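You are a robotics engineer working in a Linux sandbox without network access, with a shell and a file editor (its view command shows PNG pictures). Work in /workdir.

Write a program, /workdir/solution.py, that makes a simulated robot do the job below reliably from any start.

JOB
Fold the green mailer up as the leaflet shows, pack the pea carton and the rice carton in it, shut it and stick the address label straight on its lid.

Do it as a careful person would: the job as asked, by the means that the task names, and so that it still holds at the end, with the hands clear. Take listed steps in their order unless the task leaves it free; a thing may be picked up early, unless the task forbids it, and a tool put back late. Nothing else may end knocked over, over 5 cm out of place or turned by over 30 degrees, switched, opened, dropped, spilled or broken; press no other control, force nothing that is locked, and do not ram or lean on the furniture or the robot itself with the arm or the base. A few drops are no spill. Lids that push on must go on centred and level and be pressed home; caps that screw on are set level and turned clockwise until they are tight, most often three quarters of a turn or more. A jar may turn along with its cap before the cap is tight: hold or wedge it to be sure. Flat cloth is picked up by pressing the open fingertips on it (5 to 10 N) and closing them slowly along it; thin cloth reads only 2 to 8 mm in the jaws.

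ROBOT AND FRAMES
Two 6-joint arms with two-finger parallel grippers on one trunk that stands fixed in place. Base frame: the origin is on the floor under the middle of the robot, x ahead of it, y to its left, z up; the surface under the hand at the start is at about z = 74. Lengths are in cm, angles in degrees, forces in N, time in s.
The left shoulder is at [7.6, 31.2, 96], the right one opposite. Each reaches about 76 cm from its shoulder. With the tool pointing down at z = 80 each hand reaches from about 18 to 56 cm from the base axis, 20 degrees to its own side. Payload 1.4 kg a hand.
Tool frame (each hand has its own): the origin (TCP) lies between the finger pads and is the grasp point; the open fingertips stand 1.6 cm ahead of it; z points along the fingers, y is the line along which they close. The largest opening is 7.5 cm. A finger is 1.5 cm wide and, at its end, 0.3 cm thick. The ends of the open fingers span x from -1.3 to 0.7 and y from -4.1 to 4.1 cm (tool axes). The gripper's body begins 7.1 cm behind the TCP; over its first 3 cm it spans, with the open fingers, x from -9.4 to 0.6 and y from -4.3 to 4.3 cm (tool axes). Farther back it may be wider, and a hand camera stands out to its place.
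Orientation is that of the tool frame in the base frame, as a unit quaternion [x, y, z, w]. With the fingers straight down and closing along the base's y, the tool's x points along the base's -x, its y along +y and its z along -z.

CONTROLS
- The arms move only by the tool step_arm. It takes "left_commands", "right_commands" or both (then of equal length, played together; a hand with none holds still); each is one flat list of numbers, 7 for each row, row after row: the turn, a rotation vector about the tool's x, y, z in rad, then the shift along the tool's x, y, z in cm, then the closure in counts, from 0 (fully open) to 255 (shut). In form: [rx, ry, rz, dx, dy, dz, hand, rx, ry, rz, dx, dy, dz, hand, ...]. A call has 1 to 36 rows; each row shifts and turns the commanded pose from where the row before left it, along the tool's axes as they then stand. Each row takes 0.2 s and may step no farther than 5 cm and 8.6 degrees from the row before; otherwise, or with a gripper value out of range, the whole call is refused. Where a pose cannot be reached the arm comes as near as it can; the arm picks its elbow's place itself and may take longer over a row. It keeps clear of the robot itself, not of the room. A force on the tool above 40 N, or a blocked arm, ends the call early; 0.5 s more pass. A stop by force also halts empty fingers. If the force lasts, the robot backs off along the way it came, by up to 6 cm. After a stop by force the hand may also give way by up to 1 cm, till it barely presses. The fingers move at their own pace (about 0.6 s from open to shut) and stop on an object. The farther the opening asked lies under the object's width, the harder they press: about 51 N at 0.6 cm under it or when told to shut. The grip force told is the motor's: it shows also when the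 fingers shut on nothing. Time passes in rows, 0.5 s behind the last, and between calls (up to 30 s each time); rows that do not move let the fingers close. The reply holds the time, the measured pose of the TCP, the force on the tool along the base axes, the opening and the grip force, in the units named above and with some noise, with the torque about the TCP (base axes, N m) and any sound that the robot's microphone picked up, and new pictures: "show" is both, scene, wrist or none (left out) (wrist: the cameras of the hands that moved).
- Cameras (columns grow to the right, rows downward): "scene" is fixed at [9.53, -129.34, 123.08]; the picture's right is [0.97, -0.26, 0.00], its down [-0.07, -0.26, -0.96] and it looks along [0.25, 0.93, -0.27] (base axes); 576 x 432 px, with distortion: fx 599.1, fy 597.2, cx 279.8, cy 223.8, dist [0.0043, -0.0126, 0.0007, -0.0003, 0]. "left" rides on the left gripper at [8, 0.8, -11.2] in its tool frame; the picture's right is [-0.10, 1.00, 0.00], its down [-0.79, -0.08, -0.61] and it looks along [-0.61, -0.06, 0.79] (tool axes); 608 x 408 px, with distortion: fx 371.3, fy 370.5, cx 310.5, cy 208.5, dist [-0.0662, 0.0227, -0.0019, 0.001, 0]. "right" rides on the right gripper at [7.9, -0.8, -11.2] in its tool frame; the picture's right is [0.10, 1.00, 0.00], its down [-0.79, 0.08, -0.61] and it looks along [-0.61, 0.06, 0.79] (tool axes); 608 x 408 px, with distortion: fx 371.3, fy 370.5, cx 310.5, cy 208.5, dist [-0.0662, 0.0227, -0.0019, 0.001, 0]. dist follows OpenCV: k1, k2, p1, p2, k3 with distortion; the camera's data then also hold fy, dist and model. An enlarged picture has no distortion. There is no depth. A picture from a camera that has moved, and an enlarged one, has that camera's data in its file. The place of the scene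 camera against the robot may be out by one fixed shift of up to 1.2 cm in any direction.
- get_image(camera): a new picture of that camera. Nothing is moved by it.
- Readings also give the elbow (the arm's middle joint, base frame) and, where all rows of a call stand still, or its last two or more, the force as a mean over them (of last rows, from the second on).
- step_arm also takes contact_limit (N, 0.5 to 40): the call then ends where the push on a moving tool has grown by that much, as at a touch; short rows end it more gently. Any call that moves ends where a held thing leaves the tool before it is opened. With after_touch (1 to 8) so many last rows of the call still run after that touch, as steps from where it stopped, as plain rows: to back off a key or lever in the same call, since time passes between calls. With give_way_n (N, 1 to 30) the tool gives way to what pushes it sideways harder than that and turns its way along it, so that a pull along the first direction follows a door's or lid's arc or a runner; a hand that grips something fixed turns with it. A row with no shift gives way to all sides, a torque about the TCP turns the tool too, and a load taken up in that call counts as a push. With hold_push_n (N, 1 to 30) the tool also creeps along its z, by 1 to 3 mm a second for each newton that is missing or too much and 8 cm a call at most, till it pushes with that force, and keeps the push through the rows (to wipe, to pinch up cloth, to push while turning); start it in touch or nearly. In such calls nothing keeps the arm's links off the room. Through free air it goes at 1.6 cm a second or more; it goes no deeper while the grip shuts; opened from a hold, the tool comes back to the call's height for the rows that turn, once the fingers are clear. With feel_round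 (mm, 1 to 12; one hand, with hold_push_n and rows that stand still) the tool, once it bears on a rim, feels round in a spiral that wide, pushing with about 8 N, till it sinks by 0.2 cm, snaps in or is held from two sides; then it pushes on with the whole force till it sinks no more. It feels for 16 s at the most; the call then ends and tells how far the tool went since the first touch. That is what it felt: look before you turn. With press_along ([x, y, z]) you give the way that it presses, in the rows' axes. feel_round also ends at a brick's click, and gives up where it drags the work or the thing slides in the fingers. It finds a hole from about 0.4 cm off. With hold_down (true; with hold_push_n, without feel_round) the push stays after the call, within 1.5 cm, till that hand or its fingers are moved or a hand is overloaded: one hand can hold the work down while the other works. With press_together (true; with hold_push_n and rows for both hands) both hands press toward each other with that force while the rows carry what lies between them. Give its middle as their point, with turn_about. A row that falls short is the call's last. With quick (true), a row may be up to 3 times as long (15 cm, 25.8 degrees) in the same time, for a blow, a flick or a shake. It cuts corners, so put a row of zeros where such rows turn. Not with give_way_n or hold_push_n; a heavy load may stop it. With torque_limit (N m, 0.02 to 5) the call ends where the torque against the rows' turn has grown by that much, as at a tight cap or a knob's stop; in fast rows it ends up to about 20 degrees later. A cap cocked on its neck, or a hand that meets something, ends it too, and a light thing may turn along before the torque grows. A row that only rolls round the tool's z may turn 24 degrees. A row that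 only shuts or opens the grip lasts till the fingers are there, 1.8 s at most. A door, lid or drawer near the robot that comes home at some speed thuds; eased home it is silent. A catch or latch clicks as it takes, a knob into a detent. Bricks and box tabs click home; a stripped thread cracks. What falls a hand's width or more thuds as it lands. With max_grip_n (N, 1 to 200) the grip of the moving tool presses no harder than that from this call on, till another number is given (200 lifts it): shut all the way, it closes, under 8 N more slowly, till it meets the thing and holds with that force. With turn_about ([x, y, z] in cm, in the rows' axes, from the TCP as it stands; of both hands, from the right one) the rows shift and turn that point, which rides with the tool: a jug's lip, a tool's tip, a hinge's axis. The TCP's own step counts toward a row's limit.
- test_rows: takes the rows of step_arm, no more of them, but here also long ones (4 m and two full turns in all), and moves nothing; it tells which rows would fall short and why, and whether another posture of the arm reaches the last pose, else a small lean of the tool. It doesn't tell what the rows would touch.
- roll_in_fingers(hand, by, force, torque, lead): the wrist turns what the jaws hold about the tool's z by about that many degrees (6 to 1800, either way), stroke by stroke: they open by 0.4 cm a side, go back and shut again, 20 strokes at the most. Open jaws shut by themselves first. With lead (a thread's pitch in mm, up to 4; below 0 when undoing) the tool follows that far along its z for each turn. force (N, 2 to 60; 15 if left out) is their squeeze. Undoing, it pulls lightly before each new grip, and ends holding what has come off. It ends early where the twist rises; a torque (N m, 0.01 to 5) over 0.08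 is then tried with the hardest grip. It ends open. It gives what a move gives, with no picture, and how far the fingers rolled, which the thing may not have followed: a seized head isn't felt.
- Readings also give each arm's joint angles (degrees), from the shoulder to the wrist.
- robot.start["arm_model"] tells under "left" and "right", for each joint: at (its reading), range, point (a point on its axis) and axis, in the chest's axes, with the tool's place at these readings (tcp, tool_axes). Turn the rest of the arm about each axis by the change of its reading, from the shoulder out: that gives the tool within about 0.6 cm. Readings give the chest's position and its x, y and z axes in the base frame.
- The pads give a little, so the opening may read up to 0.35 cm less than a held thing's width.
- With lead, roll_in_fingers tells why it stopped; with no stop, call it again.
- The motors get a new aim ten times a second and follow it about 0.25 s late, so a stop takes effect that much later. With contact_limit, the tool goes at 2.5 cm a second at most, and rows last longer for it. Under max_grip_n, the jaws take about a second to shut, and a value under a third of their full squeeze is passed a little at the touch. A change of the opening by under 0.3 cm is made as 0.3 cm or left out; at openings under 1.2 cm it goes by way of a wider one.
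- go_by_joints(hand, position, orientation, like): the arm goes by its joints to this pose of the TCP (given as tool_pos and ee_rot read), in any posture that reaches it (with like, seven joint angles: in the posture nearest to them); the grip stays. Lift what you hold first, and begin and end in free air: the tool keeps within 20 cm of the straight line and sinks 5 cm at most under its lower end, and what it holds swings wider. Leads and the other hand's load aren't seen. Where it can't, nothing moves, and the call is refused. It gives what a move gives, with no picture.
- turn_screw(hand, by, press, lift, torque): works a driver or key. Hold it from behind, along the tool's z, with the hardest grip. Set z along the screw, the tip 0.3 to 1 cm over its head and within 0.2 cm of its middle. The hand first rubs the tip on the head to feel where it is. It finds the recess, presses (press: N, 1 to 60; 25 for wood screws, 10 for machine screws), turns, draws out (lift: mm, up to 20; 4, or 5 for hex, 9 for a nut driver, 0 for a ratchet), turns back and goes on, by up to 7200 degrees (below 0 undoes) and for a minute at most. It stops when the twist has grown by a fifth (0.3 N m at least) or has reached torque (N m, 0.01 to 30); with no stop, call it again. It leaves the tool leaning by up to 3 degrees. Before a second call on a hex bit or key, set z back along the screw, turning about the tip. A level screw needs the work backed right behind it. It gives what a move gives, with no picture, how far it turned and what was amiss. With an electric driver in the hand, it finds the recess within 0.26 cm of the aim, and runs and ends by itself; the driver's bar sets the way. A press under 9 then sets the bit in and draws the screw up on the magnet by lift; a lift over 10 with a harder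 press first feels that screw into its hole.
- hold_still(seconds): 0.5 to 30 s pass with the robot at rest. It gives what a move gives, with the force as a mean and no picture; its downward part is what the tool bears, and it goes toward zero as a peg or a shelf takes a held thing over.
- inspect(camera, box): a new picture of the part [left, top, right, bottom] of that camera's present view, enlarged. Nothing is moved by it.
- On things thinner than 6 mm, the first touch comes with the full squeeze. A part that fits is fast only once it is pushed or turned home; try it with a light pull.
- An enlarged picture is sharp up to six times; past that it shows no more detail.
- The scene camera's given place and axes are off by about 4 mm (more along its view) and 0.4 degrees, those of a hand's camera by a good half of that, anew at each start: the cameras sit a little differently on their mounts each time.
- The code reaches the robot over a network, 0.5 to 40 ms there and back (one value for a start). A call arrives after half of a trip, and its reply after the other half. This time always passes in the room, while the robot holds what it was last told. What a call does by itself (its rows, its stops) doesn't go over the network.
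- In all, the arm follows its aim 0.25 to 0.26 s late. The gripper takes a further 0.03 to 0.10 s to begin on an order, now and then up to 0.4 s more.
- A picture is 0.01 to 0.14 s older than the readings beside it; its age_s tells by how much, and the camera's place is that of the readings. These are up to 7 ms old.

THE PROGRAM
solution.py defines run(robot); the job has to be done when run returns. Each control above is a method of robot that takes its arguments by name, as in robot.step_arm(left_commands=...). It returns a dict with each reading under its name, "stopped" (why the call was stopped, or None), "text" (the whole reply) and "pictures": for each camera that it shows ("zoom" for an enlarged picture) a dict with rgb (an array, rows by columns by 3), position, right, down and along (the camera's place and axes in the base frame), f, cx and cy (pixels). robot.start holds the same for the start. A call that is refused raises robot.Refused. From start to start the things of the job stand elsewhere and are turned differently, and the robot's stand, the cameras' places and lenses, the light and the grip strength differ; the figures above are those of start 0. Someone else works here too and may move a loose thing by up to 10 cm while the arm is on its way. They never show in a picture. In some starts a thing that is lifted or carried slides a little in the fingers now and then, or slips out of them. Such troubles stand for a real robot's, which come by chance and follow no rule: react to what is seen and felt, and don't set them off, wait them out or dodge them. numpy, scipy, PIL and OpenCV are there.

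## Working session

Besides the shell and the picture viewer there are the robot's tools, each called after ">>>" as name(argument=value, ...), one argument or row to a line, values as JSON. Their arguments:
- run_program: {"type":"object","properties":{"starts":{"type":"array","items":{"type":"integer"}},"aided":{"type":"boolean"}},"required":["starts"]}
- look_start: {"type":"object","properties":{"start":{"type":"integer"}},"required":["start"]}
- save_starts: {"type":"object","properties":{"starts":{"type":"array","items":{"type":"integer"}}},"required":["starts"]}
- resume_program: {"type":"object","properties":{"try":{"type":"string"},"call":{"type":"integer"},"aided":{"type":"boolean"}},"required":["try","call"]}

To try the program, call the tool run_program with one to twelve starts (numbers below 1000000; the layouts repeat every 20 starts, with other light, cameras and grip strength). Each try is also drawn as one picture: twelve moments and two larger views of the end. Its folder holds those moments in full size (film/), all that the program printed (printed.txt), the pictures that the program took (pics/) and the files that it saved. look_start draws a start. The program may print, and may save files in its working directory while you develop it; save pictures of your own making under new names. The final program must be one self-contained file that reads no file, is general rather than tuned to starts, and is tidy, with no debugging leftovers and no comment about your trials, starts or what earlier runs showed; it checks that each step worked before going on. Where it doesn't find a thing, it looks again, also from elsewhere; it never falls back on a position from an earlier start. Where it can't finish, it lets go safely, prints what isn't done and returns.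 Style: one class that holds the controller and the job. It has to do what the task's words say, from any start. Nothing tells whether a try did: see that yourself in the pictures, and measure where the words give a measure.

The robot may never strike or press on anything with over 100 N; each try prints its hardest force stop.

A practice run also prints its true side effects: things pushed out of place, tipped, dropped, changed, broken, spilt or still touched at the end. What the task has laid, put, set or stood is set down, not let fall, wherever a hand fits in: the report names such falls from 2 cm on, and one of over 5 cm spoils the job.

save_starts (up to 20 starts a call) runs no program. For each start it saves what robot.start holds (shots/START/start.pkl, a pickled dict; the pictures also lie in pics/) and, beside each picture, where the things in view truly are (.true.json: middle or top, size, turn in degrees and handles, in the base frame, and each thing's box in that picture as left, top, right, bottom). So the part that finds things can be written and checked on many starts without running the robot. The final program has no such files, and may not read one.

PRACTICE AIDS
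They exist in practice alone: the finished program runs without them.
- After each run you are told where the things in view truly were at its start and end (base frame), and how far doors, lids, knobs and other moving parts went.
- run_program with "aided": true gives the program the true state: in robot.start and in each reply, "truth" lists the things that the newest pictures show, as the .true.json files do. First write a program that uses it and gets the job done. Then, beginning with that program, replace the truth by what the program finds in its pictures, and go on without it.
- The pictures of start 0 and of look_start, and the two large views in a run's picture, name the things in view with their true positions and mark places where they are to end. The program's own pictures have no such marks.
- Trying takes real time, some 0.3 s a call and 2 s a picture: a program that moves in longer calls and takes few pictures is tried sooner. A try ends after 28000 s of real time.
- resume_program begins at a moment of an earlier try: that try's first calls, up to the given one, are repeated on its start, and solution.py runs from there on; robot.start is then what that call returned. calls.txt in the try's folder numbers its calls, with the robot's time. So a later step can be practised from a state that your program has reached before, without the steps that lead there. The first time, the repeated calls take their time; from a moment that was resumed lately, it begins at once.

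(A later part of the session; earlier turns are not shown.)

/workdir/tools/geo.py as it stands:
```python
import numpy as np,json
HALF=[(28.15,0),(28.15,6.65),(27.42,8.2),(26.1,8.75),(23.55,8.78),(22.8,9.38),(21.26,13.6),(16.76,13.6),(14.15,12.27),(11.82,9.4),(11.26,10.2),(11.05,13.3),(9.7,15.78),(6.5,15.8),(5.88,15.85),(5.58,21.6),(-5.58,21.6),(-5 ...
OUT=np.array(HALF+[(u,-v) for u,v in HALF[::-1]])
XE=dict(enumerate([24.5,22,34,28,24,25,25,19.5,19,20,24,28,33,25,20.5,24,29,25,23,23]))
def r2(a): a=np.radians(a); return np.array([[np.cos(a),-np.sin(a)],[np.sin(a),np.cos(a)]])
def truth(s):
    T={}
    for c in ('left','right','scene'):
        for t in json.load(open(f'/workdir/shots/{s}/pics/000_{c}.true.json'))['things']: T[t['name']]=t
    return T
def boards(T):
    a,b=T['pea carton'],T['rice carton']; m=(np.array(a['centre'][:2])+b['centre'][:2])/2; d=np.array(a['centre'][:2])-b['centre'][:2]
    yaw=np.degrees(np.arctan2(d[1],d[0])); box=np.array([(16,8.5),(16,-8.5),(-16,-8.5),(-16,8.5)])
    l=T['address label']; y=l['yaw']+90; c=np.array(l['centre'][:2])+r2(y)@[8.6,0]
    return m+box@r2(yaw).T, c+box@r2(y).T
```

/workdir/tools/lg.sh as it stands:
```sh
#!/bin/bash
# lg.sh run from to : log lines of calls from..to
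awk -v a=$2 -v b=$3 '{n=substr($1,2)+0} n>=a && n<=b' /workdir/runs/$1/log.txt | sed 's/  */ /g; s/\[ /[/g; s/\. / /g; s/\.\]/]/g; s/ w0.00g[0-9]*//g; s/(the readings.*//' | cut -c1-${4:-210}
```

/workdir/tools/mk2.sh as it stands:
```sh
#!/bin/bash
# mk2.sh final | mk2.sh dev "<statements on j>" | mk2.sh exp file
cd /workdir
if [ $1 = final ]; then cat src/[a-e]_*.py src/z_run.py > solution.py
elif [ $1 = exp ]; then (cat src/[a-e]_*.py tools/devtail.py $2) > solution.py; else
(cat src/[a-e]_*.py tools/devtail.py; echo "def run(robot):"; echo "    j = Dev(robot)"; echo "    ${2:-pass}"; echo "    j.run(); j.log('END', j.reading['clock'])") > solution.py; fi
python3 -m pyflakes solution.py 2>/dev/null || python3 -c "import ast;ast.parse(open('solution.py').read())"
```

```bash
cd /workdir; for s in 8 28; do grep -A40 "LOOK" runs/114_start$s/log.txt | tail -22 | sed 's/  */ /g' | grep -v "^\[[0-9]*\] >>" | cut -c1-200 | tail -15; cut -c1-120 runs/114_start$s/tests.txt; done; python3 - <<'E'
import json
import cv2,numpy as np
a=cv2.imread('/workdir/runs/114_start8/sheet0.jpg'); b=cv2.imread('/workdir/runs/114_start28/sheet0.jpg'); print(a.shape,b.shape)
cv2.imwrite('/tmp/a.jpg',cv2.resize(np.vstack([a,b]),None,fx=0.75,fy=0.75))
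E
```

```text
[35] look_down_at R[-0. -8.9 28. ] d[-0. 0.1 0.1] F[-1 1 -1] w7.50g0 a2 
[36] THING label err [-0.06 -0.34 0.02] -0.1 true [29.2, -31.1, 82.4] -91.0 0 {}
[37] park.both L[ -2.9 -19. 19.2] d[0.1 0. 0.2] F[4 0 1] w7.50g0 a0 R[ -3. -18.9 19. ] d[0. 0.1 0. ] F[-6 -3 -2] w7.50g0 a0 
[40] LOOK True err 0.13 0.04 -0.3 b=0 || true | 37.6 8.3 15
[41] run L[ -3.8 -25. 17.1] d[0.2 0. 0.1] F[3 2 1] w7.50g0 a1 R[ -2.9 -26. 19. ] d[ 0.1 -0. 0. ] F[-6 -1 -3] w7.50g0 a0 
[42] look_down_at R[-4.6 0.3 27.9] d[-0.1 0.3 0. ] F[0 2 2] w7.50g0 a7 
[43] THING label err [-0.09 -0.04 0.03] -0.2 true [29.2, -31.1, 82.4] -91.0 0 {}
[48] peel_label R[-3.4 -7.4 1.9] d[-0.1 0.1 -0.1] F[1 1 2] w3.99g0 a0 
[50] THING label err [-0.19 -0.17 0.06] -0.4 true [29.2, -31.1, 82.4] -91.0 0 {}
[51] peel_label R[-0.9 -2.3 0.6] d[-0. -0.1 -0.3] F[0 2 1] w0.63g0 a0 >> addr[29.3, -31.1, 83.3]-91.0/0
[53] peel_label R[-0.7 -2.3 0.7] d[ 0.2 -0. 0.1] F[0 1 2] w0.02g52 a1 
[55] peel_label R[-0.8 -2.4 2.4] d[-0.1 -0.1 -0. ] F[ 1 -1 -2] w0.00g52 a0 >> addr[29.4, -31.4, 84.4]-94.0/18
[57] peel_label R[-1.6 -2.5 8.6] d[ 0.1 -0.1 -0.1] F[-1 3 -1] w0.00g52 a0 >> addr[27.5, -31.5, 88.6]-90.0/52
[58] PEELED (-2.2, 45, 45, array([ 0.95, -0.02, 3.94]))
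[59] run L[ 0.9 -12. 25.1] d[-0.1 0. 0.1] F[-2 -1 -1] w7.50g0 a0 R[-2.6 -4.2 13.2] d[-0.2 -0. -0.4] F[-2 -3 3] w0.00g52 a1 >> addr[40.1, -2.2, 84.8]-87.0/49
TEST right hand would fall short: row 2, 3, 4, 5 (row 2: the arm would meet the robot's body; short by 9.6 cm and 0.0 de
TEST right hand would fall short: row 2, 3, 4, 5 (row 2: the arm would meet the robot's body; short by 7.1 cm and 0.0 de
TEST right hand would fall short: row 2, 3, 4, 5 (row 2: the arm would meet the robot's body; short by 3.8 cm and 0.0 de
TEST every row is in reach
[36] THING label err [-0.15 -0.32 0.02] -0.3 true [29.2, -31.1, 82.4] -91.0 0 {}
[37] park.both L[ -3. -18.9 19.1] d[0. 0.1 0.1] F[6 1 3] w7.49g0 a0 R[ -2.8 -19. 19. ] d[ 0.2 0. -0. ] F[ 1 -1 0] w7.49g0 a0 
[40] LOOK True err 0.04 -0.03 -0.5 b=0 || true | 37.6 8.4 15
[41] run L[ -4. -24.8 17.2] d[0. 0.2 0.2] F[1 1 2] w7.49g0 a0 R[ -2.9 -25.9 19. ] d[ 0.1 0.1 -0. ] F[-7 -1 -3] w7.49g0 a0 
[42] look_down_at R[-4.5 0.3 27.9] d[ 0. 0.3 -0. ] F[0 3 2] w7.49g0 a7 
[44] look_down_at R[-0.1 -9. 27.9] d[-0.1 0. 0. ] F[-2 -2 -1] w7.49g0 a1 
[45] THING label err [-0.14 -0.35 0.02] -0.3 true [29.2, -31.1, 82.4] -91.0 0 {}
[46] peel_label R[-3.5 -7.4 2. ] d[-0.2 0.1 0. ] F[0 0 2] w6.01g0 a1 
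[48] THING label err [-0.28 -0.1 0.02] -0.3 true [29.2, -31.1, 82.4] -91.0 0 {}
[49] peel_label R[-0.8 -2.2 0.9] d[-0.1 0. -0.1] F[1 1 2] w0.58g0 a0 >> addr[29.3, -31.1, 83.5]-91.0/0
[51] peel_label R[-0.7 -1.8 1.1] d[0. 0.4 0.2] F[0 1 1] w0.00g52 a2 
[53] peel_label R[-0.5 -2.1 3.2] d[ 0.2 -0.3 0.3] F[0 0 0] w0.00g52 a1 >> addr[29.3, -31.4, 84.7]-91.0/23
[55] peel_label R[-1.6 -1.9 9.4] d[ 0.2 -0.1 0.3] F[ 0 -2 -2] w0.00g52 a1 >> addr[27.3, -31.3, 89.2]-87.0/54
[56] PEELED (-2.2, 35, 27, array([ 0.97, -0.07, 3.64]))
[57] run L[ 1. -12. 25.1] d[0. 0. 0.1] F[-3 -2 -1] w7.49g0 a0 R[-2.2 -4.2 13.6] d[ 0.2 0. -0. ] F[-4 -1 3] w0.00g52 a1 >> addr[40.6, -2.6, 84.9]-85.0/45
(560, 1920, 3) (560, 1920, 3)cut: runs/114_start28/tests.txt: No such file or directory
```

```bash
cd /workdir; grep -n "STEP 14" runs/112_start121/log.txt; n=$(grep "STEP 14" runs/112_start121/log.txt | head -1 | sed 's/\[\([0-9]*\)\].*/\1/'); tools/lg.sh 112_start121 $((n-3)) $((n+26)) 190; grep -B3 -A3 "STOP" runs/112_start133/log.txt | sed 's/  */ /g' | cut -c1-170
```

```text
271:[309] STEP 14 shut_lid 0 t 677.2 real 1409
283:[321] STEP 14 shut_lid 1 t 701.5 real 1460
[306] park.both L[-2.9 -18.9 19.1] d[0.1 0.1 0.1] F[2 2 0] w7.50g0 a1 R[-2.9 -19.1 19.3] d[0.1 -0.1 0.3] F[-5 -2 -2] w7.46g0 a0 
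[309] LOOK True err 0.12 0.04 0.1 tf=54 lid=-1 b=0 || true fw=90? bw=91? lid=-4? tf=55 lbe=90? lfe=90 lw=90 lt=88 li=92 lG=90 rbe=90? rfe=90 rw=90 rt=88 ri=92 rG=92 | 42.6 -4.1 1
[309] DONE crease_flap fw=90? bw=91? lid=-4? tf=55 lbe=90? lfe=90 lw=90 lt=88 li=92 lG=90 rbe=90? rfe=90 rw=90 rt=88 ri=92 rG=92 | 42.6 -4.1 1
[309] STEP 14 shut_lid 0 t 677.2 real 1409
[310] hold_side L[-5 -12.5 9 ] d[0 0 -0] F[-1 0 2] a0 R[0.1 -14 25.2] d[0.1 -0 0.2] F[-5 1 -1] w4.96g0 a0 
[311] hold_side.press L[-4.9 -9.1 7.6] d[0.1 0.1 -0 ] F[0 1 2] a0 
[312] hold_side.press L[-5 -9.2 5.3] d[-0 -0 -0.3] F[-2 1 11] a1 
[313] carry_lid R[2.4 -2.1 17.2] d[-0.4 -0.1 0.4] F[3 1 8] w4.07g1 a1 >> lid=8 tf=98
[314] carry_lid R[3 -2.2 16.8] d[0.4 -0.2 0.4] F[4 2 10] w4.07g1 a1 >> tf=113
[315] carry_lid R[3.5 -2.6 15.2] d[0.4 -0.6 -1.4] F[-3 -1 3] w4.07g0 a2 >> lid=-4 tf=130
[316] shut_lid R[-3.8 -25 17.3] d[0.2 -0 0.3] F[4 1 1] w7.50g0 a0 >> y=-4.3 yaw=3 tf=66
[317] shut_lid L[-5.3 -8.8 13.4] d[-0.1 0.2 0.3] F[-1 1 -2] a1 
[318] park.both L[-2.9 -18.9 19 ] d[0.1 0.1 -0 ] F[7 3 2] w7.50g0 a0 R[-2.9 -19 19.2] d[0.1 -0 0.2] F[-4 -2 -2] w7.50g0 a0 
[321] LOOK True err 0.37 0.00 2.0 lid=2 tf=77 b=0 || true fw=90? bw=89? tf=66 lbe=90? lfe=90 lw=90 lt=88 li=92 lG=90 rbe=90? rfe=90 rw=90 rt=88 ri=92 rG=92 | 42.7 -4.3 3
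[321] FAILED shut_lid fw=90? bw=89? tf=66 lbe=90? lfe=90 lw=90 lt=88 li=92 lG=90 rbe=90? rfe=90 rw=90 rt=88 ri=92 rG=92 | 42.7 -4.3 3
[321] STEP 14 shut_lid 1 t 701.5 real 1460
[322] see_wings L[-3.9 -25 17.1] d[0.1 0 0.1] F[3 2 1] w7.50g0 a0 R[-3.8 -1.9 23.1] d[0.2 0.1 0.1] F[-4 -2 -1] w7.50g0 a0 
[323] LOOK True err -0.38 0.45 -1.6 lid=-5 lG=92 rG=89 b=0 || true fw=90 bw=89? tf=66 lbe=90? lfe=90 lw=90 lt=88 li=92 lG=90 rbe=90? rfe=90 rw=90? rt=88 ri=92 rG=92 | 42.7 -4.3 3
[324] see_wings R[-4.9 -14.9 21.3] d[0.1 0.1 0.3] F[3 3 2] w7.50g0 a0 
[325] hold_carton L[2.1 -22 21 ] d[0.1 0 0 ] F[-4 1 -2] w5.01g0 a0 R[-2.9 -6.3 13.2] d[0.1 -0.1 0.2] F[-4 -3 0] a0 
[326] hold_carton.press R[-2 -3.5 5.2] d[0 -0.1 0.1] F[-1 0 2] a0 
[327] hold_carton.press R[-2.3 -3.7 3.1] d[-0.3 -0.3 -0 ] F[-2 -1 16] a1 
[328] crease_flap L[4.2 -6.1 19.6] d[0.3 0.1 0.4] F[-2 -2 1] w0.21g52 a1 >> tf=54
[329] crease_flap L[9.7 -6.5 16.8] d[0.3 -0.3 0.4] F[-8 -4 10] w0.21g52 a1 >> bw=84 lid=-22 tf=104
[331] crease_flap L[3.2 -6.1 19.4] d[0.3 0.1 0.4] F[-1 -2 1] w0.21g52 a1 >> bw=91 lid=1 tf=56
[332] crease_flap L[3.5 -12.2 19.2] d[0.1 0 0.2] F[4 3 -2] w3.02g0 a0 >> lid=-6
[333] crease_flap R[-2 -3.7 12.8] d[0.2 -0.1 0.2] F[1 0 -2] a0 
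[334] park.both L[-3 -19 19] d[0 0 0] F[-1 -1 -1] w7.50g0 a0 R[-2.9 -19 19.3] d[0.1 0 0.3] F[-2 0 -2] w7.50g0 a0 
[123] STEP 4 fold_ears r 0 t 217.9 real 489
[124] hold_base L[-0.4 -7.8 14.2] d[0.1 0.2 0.2] F[-4 -2 0] w0.00g39 a0 R[ 6.1 -24.1 12. ] d[ 0.1 -0.1 0. ] F[-4 1 0] w0.00g43 a0 >> bw=96
[125] hold_base.press L[-0.1 -3.8 3. ] d[0.4 0.4 0.7] F[2 1 2] w0.00g39 a1 
[126] STOP stopped in row 6 (left hand): the force on the tool passed its limit at 40 N (the readings are from after the stop); the commanded
[127] move L[-0.2 -4.1 0.3] d[0.3 0.1 0. ] F[-2 0 16] w0.00g0 a1 
[127] hold_base.press L[-0.2 -4.1 0.3] d[0.3 0.1 0. ] F[-2 0 16] w0.00g0 a1 
[128] fold_ears R[ 3.9 -6.6 2.2] d[ 0.6 -0. 0.6] F[-1 -1 2] w0.00g44 a1 >> rbe=145 bw=88
--
[311] hold_side.press R[-5.1 -9.2 5.2] d[-0.1 0. -0.4] F[-2 1 12] w0.00g44 a1 
[312] carry_lid L[ 2.5 -1.8 16.8] d[-0.2 0.2 0.1] F[4 2 8] w4.10g1 a0 >> lid=6 tf=110
[313] carry_lid L[ 3.4 -2. 16.5] d[0.7 0. 0.1] F[-1 1 6] w4.10g0 a1 >> lid=1 tf=118
[314] STOP stopped in row 3 (left hand): the held thing left the tool; the commanded pose is now the measured one
[315] move R[-5.2 -9.3 5.2] d[-0.2 -0.1 -0.4] F[ 0 1 12] w0.00g45 a0 >> lid=8 tf=128
[316] move L[ 1.1 -2. 15. ] d[-1. -0. -1.4] F[-1 0 4] w2.99g2 a3 
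[316] carry_lid L[ 1.1 -2. 15. ] d[-1. -0. -1.4] F[-1 0 4] w2.99g2 a3 
--
[327] carry_lid L[-4.6 -1.9 5.5] d[0.4 0.1 0.4] F[-1 0 4] w4.01g3 a2 
[328] carry_lid L[-4.6 -2. 5.5] d[0.4 0. 0.3] F[-1 0 6] w4.00g3 a2 
[329] carry_lid L[-4.6 -2. 5.4] d[ 0.4 -0. 0.3] F[-2 0 6] w4.00g2 a2 
[330] STOP stopped in row 21 (left hand): the held thing left the tool; the commanded pose is now the measured one
[331] move L[-4.5 -1.9 5.5] d[0.4 0.1 0.4] F[-1 0 6] w3.93g0 a1 >> lid=78
[332] move R[-2.6 -6.6 7.6] d[-0.1 -0.3 0.1] F[-1 -1 8] w0.00g44 a1 
[332] shut_lid R[-2.6 -6.6 7.6] d[-0.1 -0.3 0.1] F[-1 -1 8] w0.00g44 a1 
```

```bash
cd /workdir; python3 tools/dry2.py 8 2>&1 | tail -5; tools/mk2.sh dev "j.TRIES=4; j.TRACE=True"; rm -rf /tmp/src_115; cp -r src /tmp/src_115
```

```text
 stick_label/peel_label:1660 right platform 0.2 body r17
 stick_label/peel_label:1666 right platform -1.4 body r2
 stick_label/peel_label:1670 right platform 0.7 body r0
 stick_label/peel_label:1673 right platform 0.9 body r0
t 740 at 40.1 1.7
```

>>> run_program(
  starts=[140,142,144,146,147,148,150,151,155,156,157,159],
  aided=true,
)

```text
start 140: the program ran to its end; ended at 867 s after 404 calls; force stops 1, the hardest at 40 N; side effects: none; picture: runs/115_start140/film.png
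truly, at the start (base frame, cm): green mailer middle [42.0, -0.3, 74.1], turned -75.0 degrees; pea carton middle [38.1, 30.7, 76.3], turned -78.0 degrees; green mailer inside top [42.4, -0.1, 74.3], turned -75.0 degrees; rice carton middle [49.0, 32.4, 76.3], turned -85.0 degrees; address label middle [36.8, -44.4, 82.4], turned -67.0 degrees; green mailer left front ear middle [30.3, 9.7, 74.1], turned to -0.0 degrees (shut 90.0, open 0.0); green mailer left wall top middle [37.8, 15.2, 74.1], turned to 0.0 degrees (shut 90.0, open 0.0); green mailer left inner wall middle [37.0, 18.0, 74.1], turned to 0.0 degrees (shut 90.0, open 0.0); green mailer left outer wall middle [38.6, 12.3, 74.1], turned to 0.0 degrees (shut 90.0, open 0.0); green mailer right front ear middle [36.9, -14.8, 74.1], turned to -0.0 degrees (shut 90.0, open 0.0); green mailer front wall middle [33.5, -2.6, 74.1], turned to 0.0 degrees (shut 90.0, open 0.0); green mailer left back ear middle [47.0, 14.3, 74.1], turned to 0.0 degrees (shut 90.0, open 0.0); green mailer right outer wall middle [45.4, -12.8, 74.1], turned to 0.0 degrees (shut 90.0, open 0.0); green mailer right wall top middle [46.2, -15.7, 74.1], turned to 0.0 degrees (shut 90.0, open 0.0); green mailer right inner wall middle [46.9, -18.5, 74.1], turned to 0.0 degrees (shut 90.0, open 0.0); parcel goods board middle [43.5, 31.5, 75.9], turned -81.0 degrees
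truly, at the end (base frame, cm): green mailer middle [42.4, -3.9, 74.1], turned -91.0 degrees; address label middle [43.1, -6.0, 79.5], turned -94.0 degrees; green mailer right wall top middle [42.2, -13.9, 79.5], turned to 89.8 degrees (shut 90.0, open 0.0); green mailer left wall top middle [42.7, 6.1, 79.5], turned to 87.4 degrees (shut 90.0, open 0.0); green mailer left outer wall middle [42.7, 6.5, 76.8], turned to 89.5 degrees (shut 90.0, open 0.0); green mailer right outer wall middle [42.2, -14.2, 76.8], turned to 89.5 degrees (shut 90.0, open 0.0); green mailer left lid wing middle [42.6, 5.3, 77.3], turned to 91.4 degrees (shut 90.0, open 0.0); green mailer right lid wing middle [42.2, -13.0, 77.3], turned to 92.2 degrees (shut 90.0, open 0.0); green mailer left inner wall middle [42.7, 5.7, 76.9], turned to 91.8 degrees (shut 90.0, open 0.0); green mailer right inner wall middle [42.2, -13.5, 76.8], turned to 89.4 degrees (shut 90.0, open 0.0); green mailer lid middle [42.5, -3.9, 79.2], turned to 91.2 degrees (shut 90.0, open 0.0); label feeder middle [40.2, -42.9, 78.6], turned -67.0 degrees; parcel goods board middle [43.5, 31.5, 75.9], turned -81.0 degrees; green mailer front wall middle [36.3, -3.7, 76.8], turned to 89.3 degrees (shut 90.0, open 0.0); green mailer tuck flap middle [36.6, -3.8, 76.7], turned to 88.3 degrees (shut 90.0, open 0.0); parcel label board middle [44.7, -41.0, 75.9], turned -67.0 degrees
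truly, parts that move: green mailer left front ear turns from 90 (shut) to 0 (open) degrees: -0 at the start, -20.5 to 148.2 on the way, 89.5 at the end; green mailer left wall top turns from 90 (shut) to 0 (open) degrees: 0 at the start, -0.3 to 98.9 on the way, 87.4 at the end; green mailer left inner wall turns from 90 (shut) to 0 (open) degrees: 0 at the start, 0 to 108.9 on the way, 91.8 at the end; green mailer left outer wall turns from 90 (shut) to 0 (open) degrees: 0 at the start, 0 to 91 on the way, 89.5 at the end; green mailer right front ear turns from 90 (shut) to 0 (open) degrees: -0 at the start, -20.5 to 147.4 on the way, 89.5 at the end; green mailer front wall turns from 90 (shut) to 0 (open) degrees: 0 at the start, 0 to 143.5 on the way, 89.3 at the end; green mailer left back ear turns from 90 (shut) to 0 (open) degrees: 0 at the start, -42.9 to 146.8 on the way, 89.5 at the end; green mailer right outer wall turns from 90 (shut) to 0 (open) degrees: 0 at the start, 0 to 90.5 on the way, 89.5 at the end
FAILED place_blank 0 49
FAILED fold_side l 0 189

start 142: the program ran to its end; ended at 901 s after 432 calls; force stops 1, the hardest at 40 N; side effects: none; picture: runs/115_start142/film.png
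truly, at the start (base frame, cm): green mailer middle [48.4, -8.8, 74.1], turned -129.0 degrees; pea carton middle [51.5, 21.0, 76.3], turned -82.0 degrees; green mailer inside top [48.7, -9.1, 74.3], turned -129.0 degrees; rice carton middle [62.4, 22.0, 76.3], turned -89.0 degrees; address label middle [46.7, -54.3, 82.4], turned -76.0 degrees; green mailer right wall top middle [38.2, -21.2, 74.1], turned to 0.0 degrees (shut 90.0, open 0.0); green mailer right inner wall middle [36.4, -23.5, 74.1], turned to 0.0 degrees (shut 90.0, open 0.0); green mailer right outer wall middle [40.1, -18.9, 74.1], turned to 0.0 degrees (shut 90.0, open 0.0); green mailer right front ear middle [33.6, -13.2, 74.1], turned to -0.0 degrees (shut 90.0, open 0.0); green mailer right back ear middle [47.0, -24.2, 74.1], turned to 0.0 degrees (shut 90.0, open 0.0); green mailer front wall middle [41.6, -3.3, 74.1], turned to 0.0 degrees (shut 90.0, open 0.0); green mailer back wall middle [55.2, -14.4, 74.1], turned to -0.0 degrees (shut 90.0, open 0.0); green mailer right lid wing middle [55.0, -28.6, 74.1], turned to 0.0 degrees (shut 90.0, open 0.0); green mailer lid middle [61.9, -19.9, 74.1], turned to 0.0 degrees (shut 90.0, open 0.0); green mailer left front ear middle [49.7, 6.5, 74.1], turned to -0.0 degrees (shut 90.0, open 0.0); green mailer left outer wall middle [56.6, 1.2, 74.1], turned to 0.0 degrees (shut 90.0, open 0.0)
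truly, at the end (base frame, cm): green mailer middle [43.2, -6.4, 74.1], turned -86.0 degrees; address label middle [43.8, -8.3, 79.4], turned -83.0 degrees; green mailer left wall top middle [42.6, 3.6, 79.5], turned to 89.1 degrees (shut 90.0, open 0.0); green mailer right wall top middle [43.9, -16.4, 79.5], turned to 89.0 degrees (shut 90.0, open 0.0); green mailer left outer wall middle [42.6, 4.0, 76.8], turned to 89.5 degrees (shut 90.0, open 0.0); green mailer left lid wing middle [42.6, 2.8, 77.3], turned to 90.2 degrees (shut 90.0, open 0.0); green mailer right outer wall middle [43.9, -16.7, 76.8], turned to 89.5 degrees (shut 90.0, open 0.0); green mailer left inner wall middle [42.6, 3.2, 76.9], turned to 90.1 degrees (shut 90.0, open 0.0); green mailer right lid wing middle [43.8, -15.5, 77.3], turned to 91.6 degrees (shut 90.0, open 0.0); green mailer right inner wall middle [43.9, -16.0, 76.9], turned to 90.2 degrees (shut 90.0, open 0.0); green mailer lid middle [43.3, -6.4, 79.2], turned to 91.1 degrees (shut 90.0, open 0.0); green mailer front wall middle [37.1, -6.8, 76.8], turned to 89.3 degrees (shut 90.0, open 0.0); green mailer tuck flap middle [37.4, -6.8, 76.7], turned to 88.5 degrees (shut 90.0, open 0.0); green mailer back wall middle [49.3, -6.0, 76.8], turned to 91.1 degrees (shut 90.0, open 0.0); parcel goods board middle [56.9, 21.8, 75.9], turned -86.0 degrees; label feeder middle [50.3, -53.4, 78.6], turned -76.0 degrees
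truly, parts that move: green mailer right wall top turns from 90 (shut) to 0 (open) degrees: 0 at the start, -0.2 to 99.4 on the way, 89 at the end; green mailer right inner wall turns from 90 (shut) to 0 (open) degrees: 0 at the start, -0.2 to 109.1 on the way, 90.2 at the end; green mailer right outer wall turns from 90 (shut) to 0 (open) degrees: 0 at the start, 0 to 90.5 on the way, 89.5 at the end; green mailer right front ear turns from 90 (shut) to 0 (open) degrees: -0 at the start, -18.1 to 146.4 on the way, 89.5 at the end; green mailer right back ear turns from 90 (shut) to 0 (open) degrees: 0 at the start, -31 to 147.8 on the way, 89.5 at the end; green mailer front wall turns from 90 (shut) to 0 (open) degrees: 0 at the start, 0 to 142.6 on the way, 89.3 at the end; green mailer back wall turns from 90 (shut) to 0 (open) degrees: -0 at the start, -0 to 148.7 on the way, 91.1 at the end; green mailer right lid wing turns from 90 (shut) to 0 (open) degrees: 0 at the start, -0.8 to 162 on the way, 91.6 at the end
FAILED place_blank 0 56
FAILED pack r 0 285
FAILED pack r 1 300

start 144: the program ran to its end; ended at 865 s after 390 calls; force stops 0; side effects: none; picture: runs/115_start144/film.png
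truly, at the start (base frame, cm): green mailer middle [38.8, -15.7, 74.1], turned -68.0 degrees; pea carton middle [46.8, 37.7, 76.3], turned 165.0 degrees; green mailer inside top [39.2, -15.5, 74.3], turned -68.0 degrees; rice carton middle [43.4, 27.3, 76.3], turned 158.0 degrees; address label middle [36.8, -47.6, 82.4], turned -98.0 degrees; green mailer left inner wall middle [31.7, 1.8, 74.1], turned to 0.0 degrees (shut 90.0, open 0.0); green mailer left wall top middle [32.8, -0.9, 74.1], turned to 0.0 degrees (shut 90.0, open 0.0); green mailer front wall middle [30.7, -19.0, 74.1], turned to 0.0 degrees (shut 90.0, open 0.0); green mailer left outer wall middle [34.0, -3.6, 74.1], turned to 0.0 degrees (shut 90.0, open 0.0); green mailer left back ear middle [42.1, -0.7, 74.1], turned to 0.0 degrees (shut 90.0, open 0.0); green mailer left front ear middle [26.0, -7.2, 74.1], turned to -0.0 degrees (shut 90.0, open 0.0); green mailer right front ear middle [35.6, -30.7, 74.1], turned to -0.0 degrees (shut 90.0, open 0.0); green mailer left lid wing middle [51.0, 1.2, 74.1], turned to 0.0 degrees (shut 90.0, open 0.0); parcel goods board middle [45.1, 32.5, 75.9], turned 162.0 degrees; green mailer right outer wall middle [43.7, -27.7, 74.1], turned to 0.0 degrees (shut 90.0, open 0.0); green mailer back wall middle [47.0, -12.4, 74.1], turned to -0.0 degrees (shut 90.0, open 0.0)
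truly, at the end (base frame, cm): green mailer middle [42.7, -5.3, 74.1], turned -89.0 degrees; address label middle [43.7, -6.9, 79.5], turned -90.0 degrees; green mailer right wall top middle [42.9, -15.3, 79.5], turned to 89.6 degrees (shut 90.0, open 0.0); green mailer left wall top middle [42.5, 4.7, 79.5], turned to 84.1 degrees (shut 90.0, open 0.0); green mailer right outer wall middle [42.9, -15.6, 76.8], turned to 89.5 degrees (shut 90.0, open 0.0); green mailer right lid wing middle [42.8, -14.4, 77.3], turned to 92.3 degrees (shut 90.0, open 0.0); green mailer left outer wall middle [42.5, 5.1, 76.8], turned to 89.5 degrees (shut 90.0, open 0.0); green mailer right inner wall middle [42.9, -14.9, 76.9], turned to 89.6 degrees (shut 90.0, open 0.0); green mailer left lid wing middle [42.5, 3.9, 77.3], turned to 90.6 degrees (shut 90.0, open 0.0); green mailer left inner wall middle [42.5, 4.3, 76.9], turned to 95.0 degrees (shut 90.0, open 0.0); green mailer lid middle [42.8, -5.3, 79.2], turned to 91.4 degrees (shut 90.0, open 0.0); green mailer front wall middle [36.5, -5.4, 76.8], turned to 89.4 degrees (shut 90.0, open 0.0); green mailer tuck flap middle [36.8, -5.4, 76.7], turned to 88.1 degrees (shut 90.0, open 0.0); parcel goods board middle [45.1, 32.5, 75.9], turned 162.0 degrees; green mailer back wall middle [48.8, -5.2, 76.8], turned to 90.9 degrees (shut 90.0, open 0.0); label feeder middle [40.5, -48.2, 78.6], turned -98.0 degrees
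truly, parts that move: green mailer left inner wall turns from 90 (shut) to 0 (open) degrees: 0 at the start, -0.7 to 111.5 on the way, 95 at the end; green mailer left wall top turns from 90 (shut) to 0 (open) degrees: 0 at the start, -0.3 to 98.8 on the way, 84.1 at the end; green mailer front wall turns from 90 (shut) to 0 (open) degrees: 0 at the start, 0 to 142.4 on the way, 89.4 at the end; green mailer left outer wall turns from 90 (shut) to 0 (open) degrees: 0 at the start, 0 to 91.7 on the way, 89.5 at the end; green mailer left back ear turns from 90 (shut) to 0 (open) degrees: 0 at the start, -44.9 to 148 on the way, 89.6 at the end; green mailer left front ear turns from 90 (shut) to 0 (open) degrees: -0 at the start, -17.5 to 143.2 on the way, 89.5 at the end; green mailer right front ear turns from 90 (shut) to 0 (open) degrees: -0 at the start, -17.5 to 148.6 on the way, 89.5 at the end; green mailer left lid wing turns from 90 (shut) to 0 (open) degrees: 0 at the start, -10.9 to 160.9 on the way, 90.6 at the end
FAILED fold_side l 0 187

start 146: the program ran to its end; ended at 844 s after 382 calls; force stops 0; side effects: none; picture: runs/115_start146/film.png
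truly, at the start (base frame, cm): green mailer middle [38.0, 4.1, 74.1], turned -94.0 degrees; pea carton middle [44.1, 50.2, 76.3], turned -154.0 degrees; green mailer inside top [38.4, 4.1, 74.3], turned -94.0 degrees; rice carton middle [48.4, 40.1, 76.3], turned -161.0 degrees; address label middle [34.8, -32.7, 82.4], turned -98.0 degrees; label feeder middle [38.5, -33.3, 78.6], turned -98.0 degrees; green mailer left front ear middle [30.3, 17.4, 74.1], turned to -0.0 degrees (shut 90.0, open 0.0); green mailer left inner wall middle [39.4, 23.0, 74.1], turned to 0.0 degrees (shut 90.0, open 0.0); green mailer left wall top middle [39.2, 20.0, 74.1], turned to 0.0 degrees (shut 90.0, open 0.0); green mailer left outer wall middle [39.0, 17.1, 74.1], turned to 0.0 degrees (shut 90.0, open 0.0); parcel label board middle [43.3, -34.0, 75.9], turned -98.0 degrees; green mailer left back ear middle [47.6, 16.1, 74.1], turned to 0.0 degrees (shut 90.0, open 0.0); green mailer front wall middle [29.2, 4.8, 74.1], turned to 0.0 degrees (shut 90.0, open 0.0); parcel goods board middle [46.3, 45.1, 75.9], turned -157.0 degrees; green mailer back wall middle [46.8, 3.4, 74.1], turned to -0.0 degrees (shut 90.0, open 0.0); green mailer right inner wall middle [36.5, -14.8, 74.1], turned to 0.0 degrees (shut 90.0, open 0.0)
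truly, at the end (base frame, cm): green mailer middle [42.8, -0.9, 74.1], turned -91.0 degrees; address label middle [43.6, -3.0, 79.5], turned -89.0 degrees; green mailer left wall top middle [43.0, 9.1, 79.5], turned to 89.0 degrees (shut 90.0, open 0.0); green mailer right wall top middle [42.7, -10.9, 79.5], turned to 89.7 degrees (shut 90.0, open 0.0); green mailer left outer wall middle [43.0, 9.4, 76.8], turned to 89.5 degrees (shut 90.0, open 0.0); green mailer left lid wing middle [42.9, 8.2, 77.3], turned to 91.4 degrees (shut 90.0, open 0.0); green mailer right outer wall middle [42.7, -11.3, 76.8], turned to 89.5 degrees (shut 90.0, open 0.0); green mailer left inner wall middle [43.0, 8.7, 76.9], turned to 90.2 degrees (shut 90.0, open 0.0); green mailer right lid wing middle [42.6, -10.1, 77.3], turned to 91.6 degrees (shut 90.0, open 0.0); green mailer right inner wall middle [42.7, -10.5, 76.8], turned to 89.5 degrees (shut 90.0, open 0.0); label feeder middle [38.5, -33.4, 78.6], turned -98.0 degrees; green mailer lid middle [42.9, -0.9, 79.2], turned to 91.3 degrees (shut 90.0, open 0.0); parcel label board middle [43.3, -34.0, 75.9], turned -98.0 degrees; green mailer front wall middle [36.7, -0.8, 76.8], turned to 89.4 degrees (shut 90.0, open 0.0); green mailer tuck flap middle [37.0, -0.8, 76.7], turned to 88.2 degrees (shut 90.0, open 0.0); green mailer back wall middle [48.9, -1.0, 76.8], turned to 90.9 degrees (shut 90.0, open 0.0)
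truly, parts that move: green mailer left front ear turns from 90 (shut) to 0 (open) degrees: -0 at the start, -24.1 to 144.4 on the way, 89.5 at the end; green mailer left inner wall turns from 90 (shut) to 0 (open) degrees: 0 at the start, -0.4 to 111.4 on the way, 90.2 at the end; green mailer left wall top turns from 90 (shut) to 0 (open) degrees: 0 at the start, -0.2 to 98.7 on the way, 89 at the end; green mailer left outer wall turns from 90 (shut) to 0 (open) degrees: 0 at the start, 0 to 90.5 on the way, 89.5 at the end; green mailer left back ear turns from 90 (shut) to 0 (open) degrees: 0 at the start, -37.6 to 152.6 on the way, 89.5 at the end; green mailer front wall turns from 90 (shut) to 0 (open) degrees: 0 at the start, 0 to 144.8 on the way, 89.4 at the end; green mailer back wall turns from 90 (shut) to 0 (open) degrees: -0 at the start, -0 to 158.8 on the way, 90.9 at the end; green mailer right inner wall turns from 90 (shut) to 0 (open) degrees: 0 at the start, -0.3 to 104 on the way, 89.5 at the end
FAILED fold_side r 0 215

start 147: the program ran to its end; ended at 834 s after 396 calls; force stops 0; side effects: none; picture: runs/115_start147/film.png
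truly, at the start (base frame, cm): green mailer middle [35.3, -3.7, 74.1], turned -147.0 degrees; pea carton middle [40.9, 38.6, 76.3], turned 138.0 degrees; green mailer inside top [35.5, -4.1, 74.3], turned -147.0 degrees; rice carton middle [33.2, 30.7, 76.3], turned 131.0 degrees; address label middle [36.1, -44.1, 82.4], turned -85.0 degrees; green mailer front wall middle [30.6, 3.7, 74.1], turned to 0.0 degrees (shut 90.0, open 0.0); green mailer left front ear middle [41.3, 10.4, 74.1], turned to -0.0 degrees (shut 90.0, open 0.0); green mailer right back ear middle [29.3, -17.9, 74.1], turned to 0.0 degrees (shut 90.0, open 0.0); green mailer right outer wall middle [24.4, -10.8, 74.1], turned to 0.0 degrees (shut 90.0, open 0.0); green mailer right wall top middle [21.9, -12.4, 74.1], turned to 0.0 degrees (shut 90.0, open 0.0); green mailer back wall middle [40.1, -11.1, 74.1], turned to -0.0 degrees (shut 90.0, open 0.0); green mailer left outer wall middle [46.3, 3.3, 74.1], turned to 0.0 degrees (shut 90.0, open 0.0); parcel goods board middle [37.0, 34.7, 75.9], turned 135.0 degrees; green mailer right lid wing middle [35.5, -24.6, 74.1], turned to 0.0 degrees (shut 90.0, open 0.0); green mailer left wall top middle [48.8, 4.9, 74.1], turned to 0.0 degrees (shut 90.0, open 0.0); green mailer lid middle [44.8, -18.4, 74.1], turned to 0.0 degrees (shut 90.0, open 0.0)
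truly, at the end (base frame, cm): green mailer middle [41.2, -3.6, 74.1], turned -88.0 degrees; address label middle [36.1, -44.1, 82.4], turned -85.0 degrees; green mailer left wall top middle [40.9, 6.4, 79.5], turned to 89.1 degrees (shut 90.0, open 0.0); green mailer right wall top middle [41.5, -13.7, 79.5], turned to 85.2 degrees (shut 90.0, open 0.0); green mailer left outer wall middle [40.9, 6.7, 76.8], turned to 89.5 degrees (shut 90.0, open 0.0); green mailer right outer wall middle [41.5, -14.0, 76.8], turned to 89.5 degrees (shut 90.0, open 0.0); green mailer left lid wing middle [40.8, 5.5, 77.3], turned to 91.4 degrees (shut 90.0, open 0.0); green mailer right lid wing middle [41.4, -12.8, 77.3], turned to 91.4 degrees (shut 90.0, open 0.0); green mailer left inner wall middle [40.9, 6.0, 76.9], turned to 90.1 degrees (shut 90.0, open 0.0); green mailer right inner wall middle [41.5, -13.3, 76.9], turned to 93.9 degrees (shut 90.0, open 0.0); green mailer lid middle [41.2, -3.6, 79.2], turned to 91.1 degrees (shut 90.0, open 0.0); green mailer front wall middle [35.0, -3.8, 76.8], turned to 89.2 degrees (shut 90.0, open 0.0); green mailer tuck flap middle [35.3, -3.8, 76.7], turned to 88.4 degrees (shut 90.0, open 0.0); label feeder middle [39.8, -43.8, 78.6], turned -85.0 degrees; parcel goods board middle [37.0, 34.6, 75.9], turned 135.0 degrees; green mailer back wall middle [47.3, -3.5, 76.8], turned to 91.1 degrees (shut 90.0, open 0.0)
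truly, parts that move: green mailer front wall turns from 90 (shut) to 0 (open) degrees: 0 at the start, 0 to 144.8 on the way, 89.2 at the end; green mailer left front ear turns from 90 (shut) to 0 (open) degrees: -0 at the start, -24.2 to 145.7 on the way, 89.5 at the end; green mailer right back ear turns from 90 (shut) to 0 (open) degrees: 0 at the start, -50.5 to 148.2 on the way, 89.6 at the end; green mailer right outer wall turns from 90 (shut) to 0 (open) degrees: 0 at the start, 0 to 90.5 on the way, 89.5 at the end; green mailer right wall top turns from 90 (shut) to 0 (open) degrees: 0 at the start, -0.7 to 99.4 on the way, 85.2 at the end; green mailer back wall turns from 90 (shut) to 0 (open) degrees: -0 at the start, -0 to 153.8 on the way, 91.1 at the end; green mailer left outer wall turns from 90 (shut) to 0 (open) degrees: 0 at the start, 0 to 90.6 on the way, 89.5 at the end; green mailer right lid wing turns from 90 (shut) to 0 (open) degrees: 0 at the start, -6 to 162.5 on the way, 91.4 at the end
FAILED stick_label 0 373
FAILED stick_label 1 380
FAILED stick_label 2 387
FAILED stick_label 3 394
Not finished: the label is not stuck on (the step failed each time); the steps after that are not done.

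start 148: the program ran to its end; ended at 809 s after 373 calls; force stops 0; side effects: none; picture: runs/115_start148/film.png
truly, at the start (base frame, cm): green mailer middle [37.6, 8.3, 74.1], turned -75.0 degrees; pea carton middle [43.3, 40.2, 76.3], turned 82.0 degrees; green mailer inside top [38.0, 8.4, 74.3], turned -75.0 degrees; rice carton middle [32.5, 42.3, 76.3], turned 75.0 degrees; address label middle [29.2, -31.1, 82.4], turned -91.0 degrees; label feeder middle [32.9, -31.2, 78.6], turned -91.0 degrees; green mailer left inner wall middle [32.8, 26.6, 74.1], turned to 0.0 degrees (shut 90.0, open 0.0); green mailer left wall top middle [33.5, 23.8, 74.1], turned to 0.0 degrees (shut 90.0, open 0.0); parcel label board middle [37.8, -31.3, 75.9], turned -91.0 degrees; green mailer left front ear middle [26.0, 18.4, 74.1], turned to -0.0 degrees (shut 90.0, open 0.0); green mailer left outer wall middle [34.3, 20.9, 74.1], turned to 0.0 degrees (shut 90.0, open 0.0); parcel goods board middle [37.9, 41.3, 75.9], turned 79.0 degrees; green mailer left back ear middle [42.8, 22.8, 74.1], turned to 0.0 degrees (shut 90.0, open 0.0); green mailer front wall middle [29.1, 6.1, 74.1], turned to 0.0 degrees (shut 90.0, open 0.0); green mailer left lid wing middle [51.8, 23.6, 74.1], turned to 0.0 degrees (shut 90.0, open 0.0); green mailer back wall middle [46.1, 10.6, 74.1], turned to -0.0 degrees (shut 90.0, open 0.0)
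truly, at the end (base frame, cm): address label middle [40.9, -0.9, 79.4], turned -81.0 degrees; green mailer left wall top middle [40.9, 10.8, 79.5], turned to 89.4 degrees (shut 90.0, open 0.0); green mailer right wall top middle [41.1, -9.3, 79.5], turned to 89.5 degrees (shut 90.0, open 0.0); green mailer left outer wall middle [40.9, 11.1, 76.8], turned to 89.5 degrees (shut 90.0, open 0.0); green mailer left lid wing middle [40.9, 9.9, 77.3], turned to 91.7 degrees (shut 90.0, open 0.0); green mailer left inner wall middle [40.9, 10.4, 76.9], turned to 89.8 degrees (shut 90.0, open 0.0); green mailer right outer wall middle [41.1, -9.6, 76.8], turned to 89.5 degrees (shut 90.0, open 0.0); green mailer right lid wing middle [41.1, -8.4, 77.3], turned to 92.9 degrees (shut 90.0, open 0.0); label feeder middle [32.9, -31.2, 78.6], turned -91.0 degrees; green mailer right inner wall middle [41.1, -8.9, 76.9], turned to 89.7 degrees (shut 90.0, open 0.0); parcel label board middle [37.8, -31.3, 75.9], turned -91.0 degrees; green mailer lid middle [41.1, 0.7, 79.2], turned to 91.4 degrees (shut 90.0, open 0.0); green mailer front wall middle [34.8, 0.7, 76.8], turned to 89.4 degrees (shut 90.0, open 0.0); green mailer tuck flap middle [35.1, 0.7, 76.7], turned to 88.1 degrees (shut 90.0, open 0.0); green mailer back wall middle [47.1, 0.8, 76.8], turned to 90.8 degrees (shut 90.0, open 0.0); parcel goods board middle [37.9, 41.3, 75.9], turned 79.0 degrees
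truly, parts that move: green mailer left inner wall turns from 90 (shut) to 0 (open) degrees: 0 at the start, -0.7 to 110.9 on the way, 89.8 at the end; green mailer left wall top turns from 90 (shut) to 0 (open) degrees: 0 at the start, -0.6 to 98.5 on the way, 89.4 at the end; green mailer left front ear turns from 90 (shut) to 0 (open) degrees: -0 at the start, -19.4 to 148 on the way, 89.5 at the end; green mailer left outer wall turns from 90 (shut) to 0 (open) degrees: 0 at the start, 0 to 90.5 on the way, 89.5 at the end; green mailer left back ear turns from 90 (shut) to 0 (open) degrees: 0 at the start, -37.3 to 146.8 on the way, 89.5 at the end; green mailer front wall turns from 90 (shut) to 0 (open) degrees: 0 at the start, 0 to 143.1 on the way, 89.4 at the end; green mailer left lid wing turns from 90 (shut) to 0 (open) degrees: 0 at the start, -10.8 to 163 on the way, 91.7 at the end; green mailer back wall turns from 90 (shut) to 0 (open) degrees: -0 at the start, -0 to 150.3 on the way, 90.8 at the end

start 150: the program ran to its end; ended at 836 s after 384 calls; force stops 0; side effects: none; picture: runs/115_start150/film.png
truly, at the start (base frame, cm): green mailer middle [40.4, -1.9, 74.1], turned -114.0 degrees; pea carton middle [37.6, 34.1, 76.3], turned -84.0 degrees; green mailer inside top [40.8, -2.1, 74.3], turned -114.0 degrees; rice carton middle [48.6, 34.7, 76.3], turned -91.0 degrees; address label middle [40.6, -35.3, 82.4], turned -80.0 degrees; green mailer left front ear middle [37.5, 13.2, 74.1], turned to -0.0 degrees (shut 90.0, open 0.0); green mailer front wall middle [32.4, 1.6, 74.1], turned to 0.0 degrees (shut 90.0, open 0.0); green mailer right front ear middle [27.4, -10.1, 74.1], turned to -0.0 degrees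 (shut 90.0, open 0.0); green mailer left outer wall middle [45.6, 10.0, 74.1], turned to 0.0 degrees (shut 90.0, open 0.0); green mailer left wall top middle [46.8, 12.7, 74.1], turned to 0.0 degrees (shut 90.0, open 0.0); green mailer right outer wall middle [35.2, -13.9, 74.1], turned to 0.0 degrees (shut 90.0, open 0.0); green mailer right wall top middle [34.0, -16.6, 74.1], turned to 0.0 degrees (shut 90.0, open 0.0); green mailer right inner wall middle [32.9, -19.3, 74.1], turned to 0.0 degrees (shut 90.0, open 0.0); green mailer left inner wall middle [48.0, 15.4, 74.1], turned to 0.0 degrees (shut 90.0, open 0.0); green mailer right back ear middle [43.3, -17.1, 74.1], turned to 0.0 degrees (shut 90.0, open 0.0); green mailer left back ear middle [53.5, 6.2, 74.1], turned to 0.0 degrees (shut 90.0, open 0.0)
truly, at the end (base frame, cm): green mailer middle [41.7, -2.0, 74.1], turned -87.0 degrees; address label middle [42.7, -4.4, 79.5], turned -85.0 degrees; green mailer left wall top middle [41.1, 8.0, 79.5], turned to 89.1 degrees (shut 90.0, open 0.0); green mailer right wall top middle [42.2, -12.0, 79.5], turned to 87.9 degrees (shut 90.0, open 0.0); green mailer left outer wall middle [41.1, 8.4, 76.8], turned to 89.5 degrees (shut 90.0, open 0.0); green mailer right outer wall middle [42.3, -12.3, 76.8], turned to 89.5 degrees (shut 90.0, open 0.0); green mailer left lid wing middle [41.1, 7.2, 77.3], turned to 90.8 degrees (shut 90.0, open 0.0); green mailer right lid wing middle [42.1, -11.2, 77.3], turned to 90.1 degrees (shut 90.0, open 0.0); green mailer left inner wall middle [41.1, 7.6, 76.9], turned to 90.1 degrees (shut 90.0, open 0.0); green mailer right inner wall middle [42.2, -11.6, 76.9], turned to 91.3 degrees (shut 90.0, open 0.0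); label feeder middle [44.3, -34.7, 78.6], turned -80.0 degrees; green mailer lid middle [41.8, -2.0, 79.2], turned to 91.3 degrees (shut 90.0, open 0.0); parcel label board middle [49.1, -33.9, 75.9], turned -80.0 degrees; green mailer front wall middle [35.5, -2.3, 76.8], turned to 89.4 degrees (shut 90.0, open 0.0); green mailer tuck flap middle [35.8, -2.3, 76.7], turned to 88.2 degrees (shut 90.0, open 0.0); green mailer back wall middle [47.8, -1.7, 76.8], turned to 90.9 degrees (shut 90.0, open 0.0)
truly, parts that move: green mailer left front ear turns from 90 (shut) to 0 (open) degrees: -0 at the start, -19.6 to 145.2 on the way, 89.5 at the end; green mailer front wall turns from 90 (shut) to 0 (open) degrees: 0 at the start, 0 to 143.1 on the way, 89.4 at the end; green mailer right front ear turns from 90 (shut) to 0 (open) degrees: -0 at the start, -19.6 to 146.8 on the way, 89.5 at the end; green mailer left outer wall turns from 90 (shut) to 0 (open) degrees: 0 at the start, 0 to 90.6 on the way, 89.5 at the end; green mailer left wall top turns from 90 (shut) to 0 (open) degrees: 0 at the start, -0.2 to 97.9 on the way, 89.1 at the end; green mailer right outer wall turns from 90 (shut) to 0 (open) degrees: 0 at the start, 0 to 90.5 on the way, 89.5 at the end; green mailer right wall top turns from 90 (shut) to 0 (open) degrees: 0 at the start, -0.3 to 99.3 on the way, 87.9 at the end; green mailer right inner wall turns from 90 (shut) to 0 (open) degrees: 0 at the start, -0.7 to 110.8 on the way, 91.3 at the end
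FAILED place_blank 0 51

start 151: the program ran to its end; ended at 808 s after 373 calls; force stops 1, the hardest at 40 N; side effects: none; picture: runs/115_start151/film.png
truly, at the start (base frame, cm): green mailer middle [47.0, -12.1, 74.1], turned -62.0 degrees; pea carton middle [47.8, 35.8, 76.3], turned -155.0 degrees; green mailer inside top [47.4, -11.9, 74.3], turned -62.0 degrees; rice carton middle [51.9, 25.6, 76.3], turned -162.0 degrees; address label middle [39.5, -47.9, 82.4], turned -90.0 degrees; green mailer left inner wall middle [38.3, 4.6, 74.1], turned to 0.0 degrees (shut 90.0, open 0.0); green mailer front wall middle [39.3, -16.2, 74.1], turned to 0.0 degrees (shut 90.0, open 0.0); green mailer left wall top middle [39.6, 2.0, 74.1], turned to 0.0 degrees (shut 90.0, open 0.0); green mailer left front ear middle [33.4, -4.9, 74.1], turned to -0.0 degrees (shut 90.0, open 0.0); green mailer left outer wall middle [41.0, -0.6, 74.1], turned to 0.0 degrees (shut 90.0, open 0.0); green mailer left back ear middle [48.8, 3.2, 74.1], turned to 0.0 degrees (shut 90.0, open 0.0); green mailer right front ear middle [45.2, -27.4, 74.1], turned to -0.0 degrees (shut 90.0, open 0.0); parcel goods board middle [49.8, 30.7, 75.9], turned -158.0 degrees; green mailer right outer wall middle [53.1, -23.6, 74.1], turned to 0.0 degrees (shut 90.0, open 0.0); green mailer left lid wing middle [57.5, 5.9, 74.1], turned to 0.0 degrees (shut 90.0, open 0.0); green mailer right wall top middle [54.4, -26.3, 74.1], turned to 0.0 degrees (shut 90.0, open 0.0)
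truly, at the end (base frame, cm): green mailer middle [41.0, -4.8, 74.1], turned -88.0 degrees; address label middle [42.3, -6.8, 79.4], turned -88.0 degrees; green mailer right wall top middle [41.5, -14.8, 79.5], turned to 87.9 degrees (shut 90.0, open 0.0); green mailer left wall top middle [40.6, 5.3, 79.5], turned to 89.6 degrees (shut 90.0, open 0.0); green mailer right outer wall middle [41.5, -15.1, 76.8], turned to 89.5 degrees (shut 90.0, open 0.0); green mailer right lid wing middle [41.4, -13.8, 77.3], turned to 93.2 degrees (shut 90.0, open 0.0); green mailer left outer wall middle [40.6, 5.6, 76.8], turned to 89.5 degrees (shut 90.0, open 0.0); green mailer right inner wall middle [41.5, -14.4, 76.9], turned to 91.3 degrees (shut 90.0, open 0.0); green mailer left lid wing middle [40.6, 4.4, 77.3], turned to 91.4 degrees (shut 90.0, open 0.0); green mailer left inner wall middle [40.6, 4.9, 76.9], turned to 89.7 degrees (shut 90.0, open 0.0); green mailer lid middle [41.1, -4.8, 79.2], turned to 91.3 degrees (shut 90.0, open 0.0); green mailer front wall middle [34.9, -5.0, 76.8], turned to 89.4 degrees (shut 90.0, open 0.0); green mailer tuck flap middle [35.2, -5.0, 76.7], turned to 88.2 degrees (shut 90.0, open 0.0); green mailer back wall middle [47.1, -4.5, 76.8], turned to 90.9 degrees (shut 90.0, open 0.0); parcel goods board middle [49.8, 30.7, 75.9], turned -158.0 degrees; label feeder middle [43.2, -47.9, 78.6], turned -90.0 degrees
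truly, parts that move: green mailer left inner wall turns from 90 (shut) to 0 (open) degrees: 0 at the start, -2.8 to 107.4 on the way, 89.7 at the end; green mailer front wall turns from 90 (shut) to 0 (open) degrees: 0 at the start, 0 to 147.3 on the way, 89.4 at the end; green mailer left wall top turns from 90 (shut) to 0 (open) degrees: 0 at the start, -0.1 to 99 on the way, 89.6 at the end; green mailer left front ear turns from 90 (shut) to 0 (open) degrees: -0 at the start, -30.3 to 149.2 on the way, 89.5 at the end; green mailer left outer wall turns from 90 (shut) to 0 (open) degrees: 0 at the start, 0 to 90.5 on the way, 89.5 at the end; green mailer left back ear turns from 90 (shut) to 0 (open) degrees: 0 at the start, -37.2 to 149.1 on the way, 89.5 at the end; green mailer right front ear turns from 90 (shut) to 0 (open) degrees: -0 at the start, -30.3 to 149.3 on the way, 89.5 at the end; green mailer right outer wall turns from 90 (shut) to 0 (open) degrees: 0 at the start, 0 to 90.5 on the way, 89.5 at the end

start 155: the program ran to its end; ended at 797 s after 362 calls; force stops 1, the hardest at 40 N; side effects: none; picture: runs/115_start155/film.png
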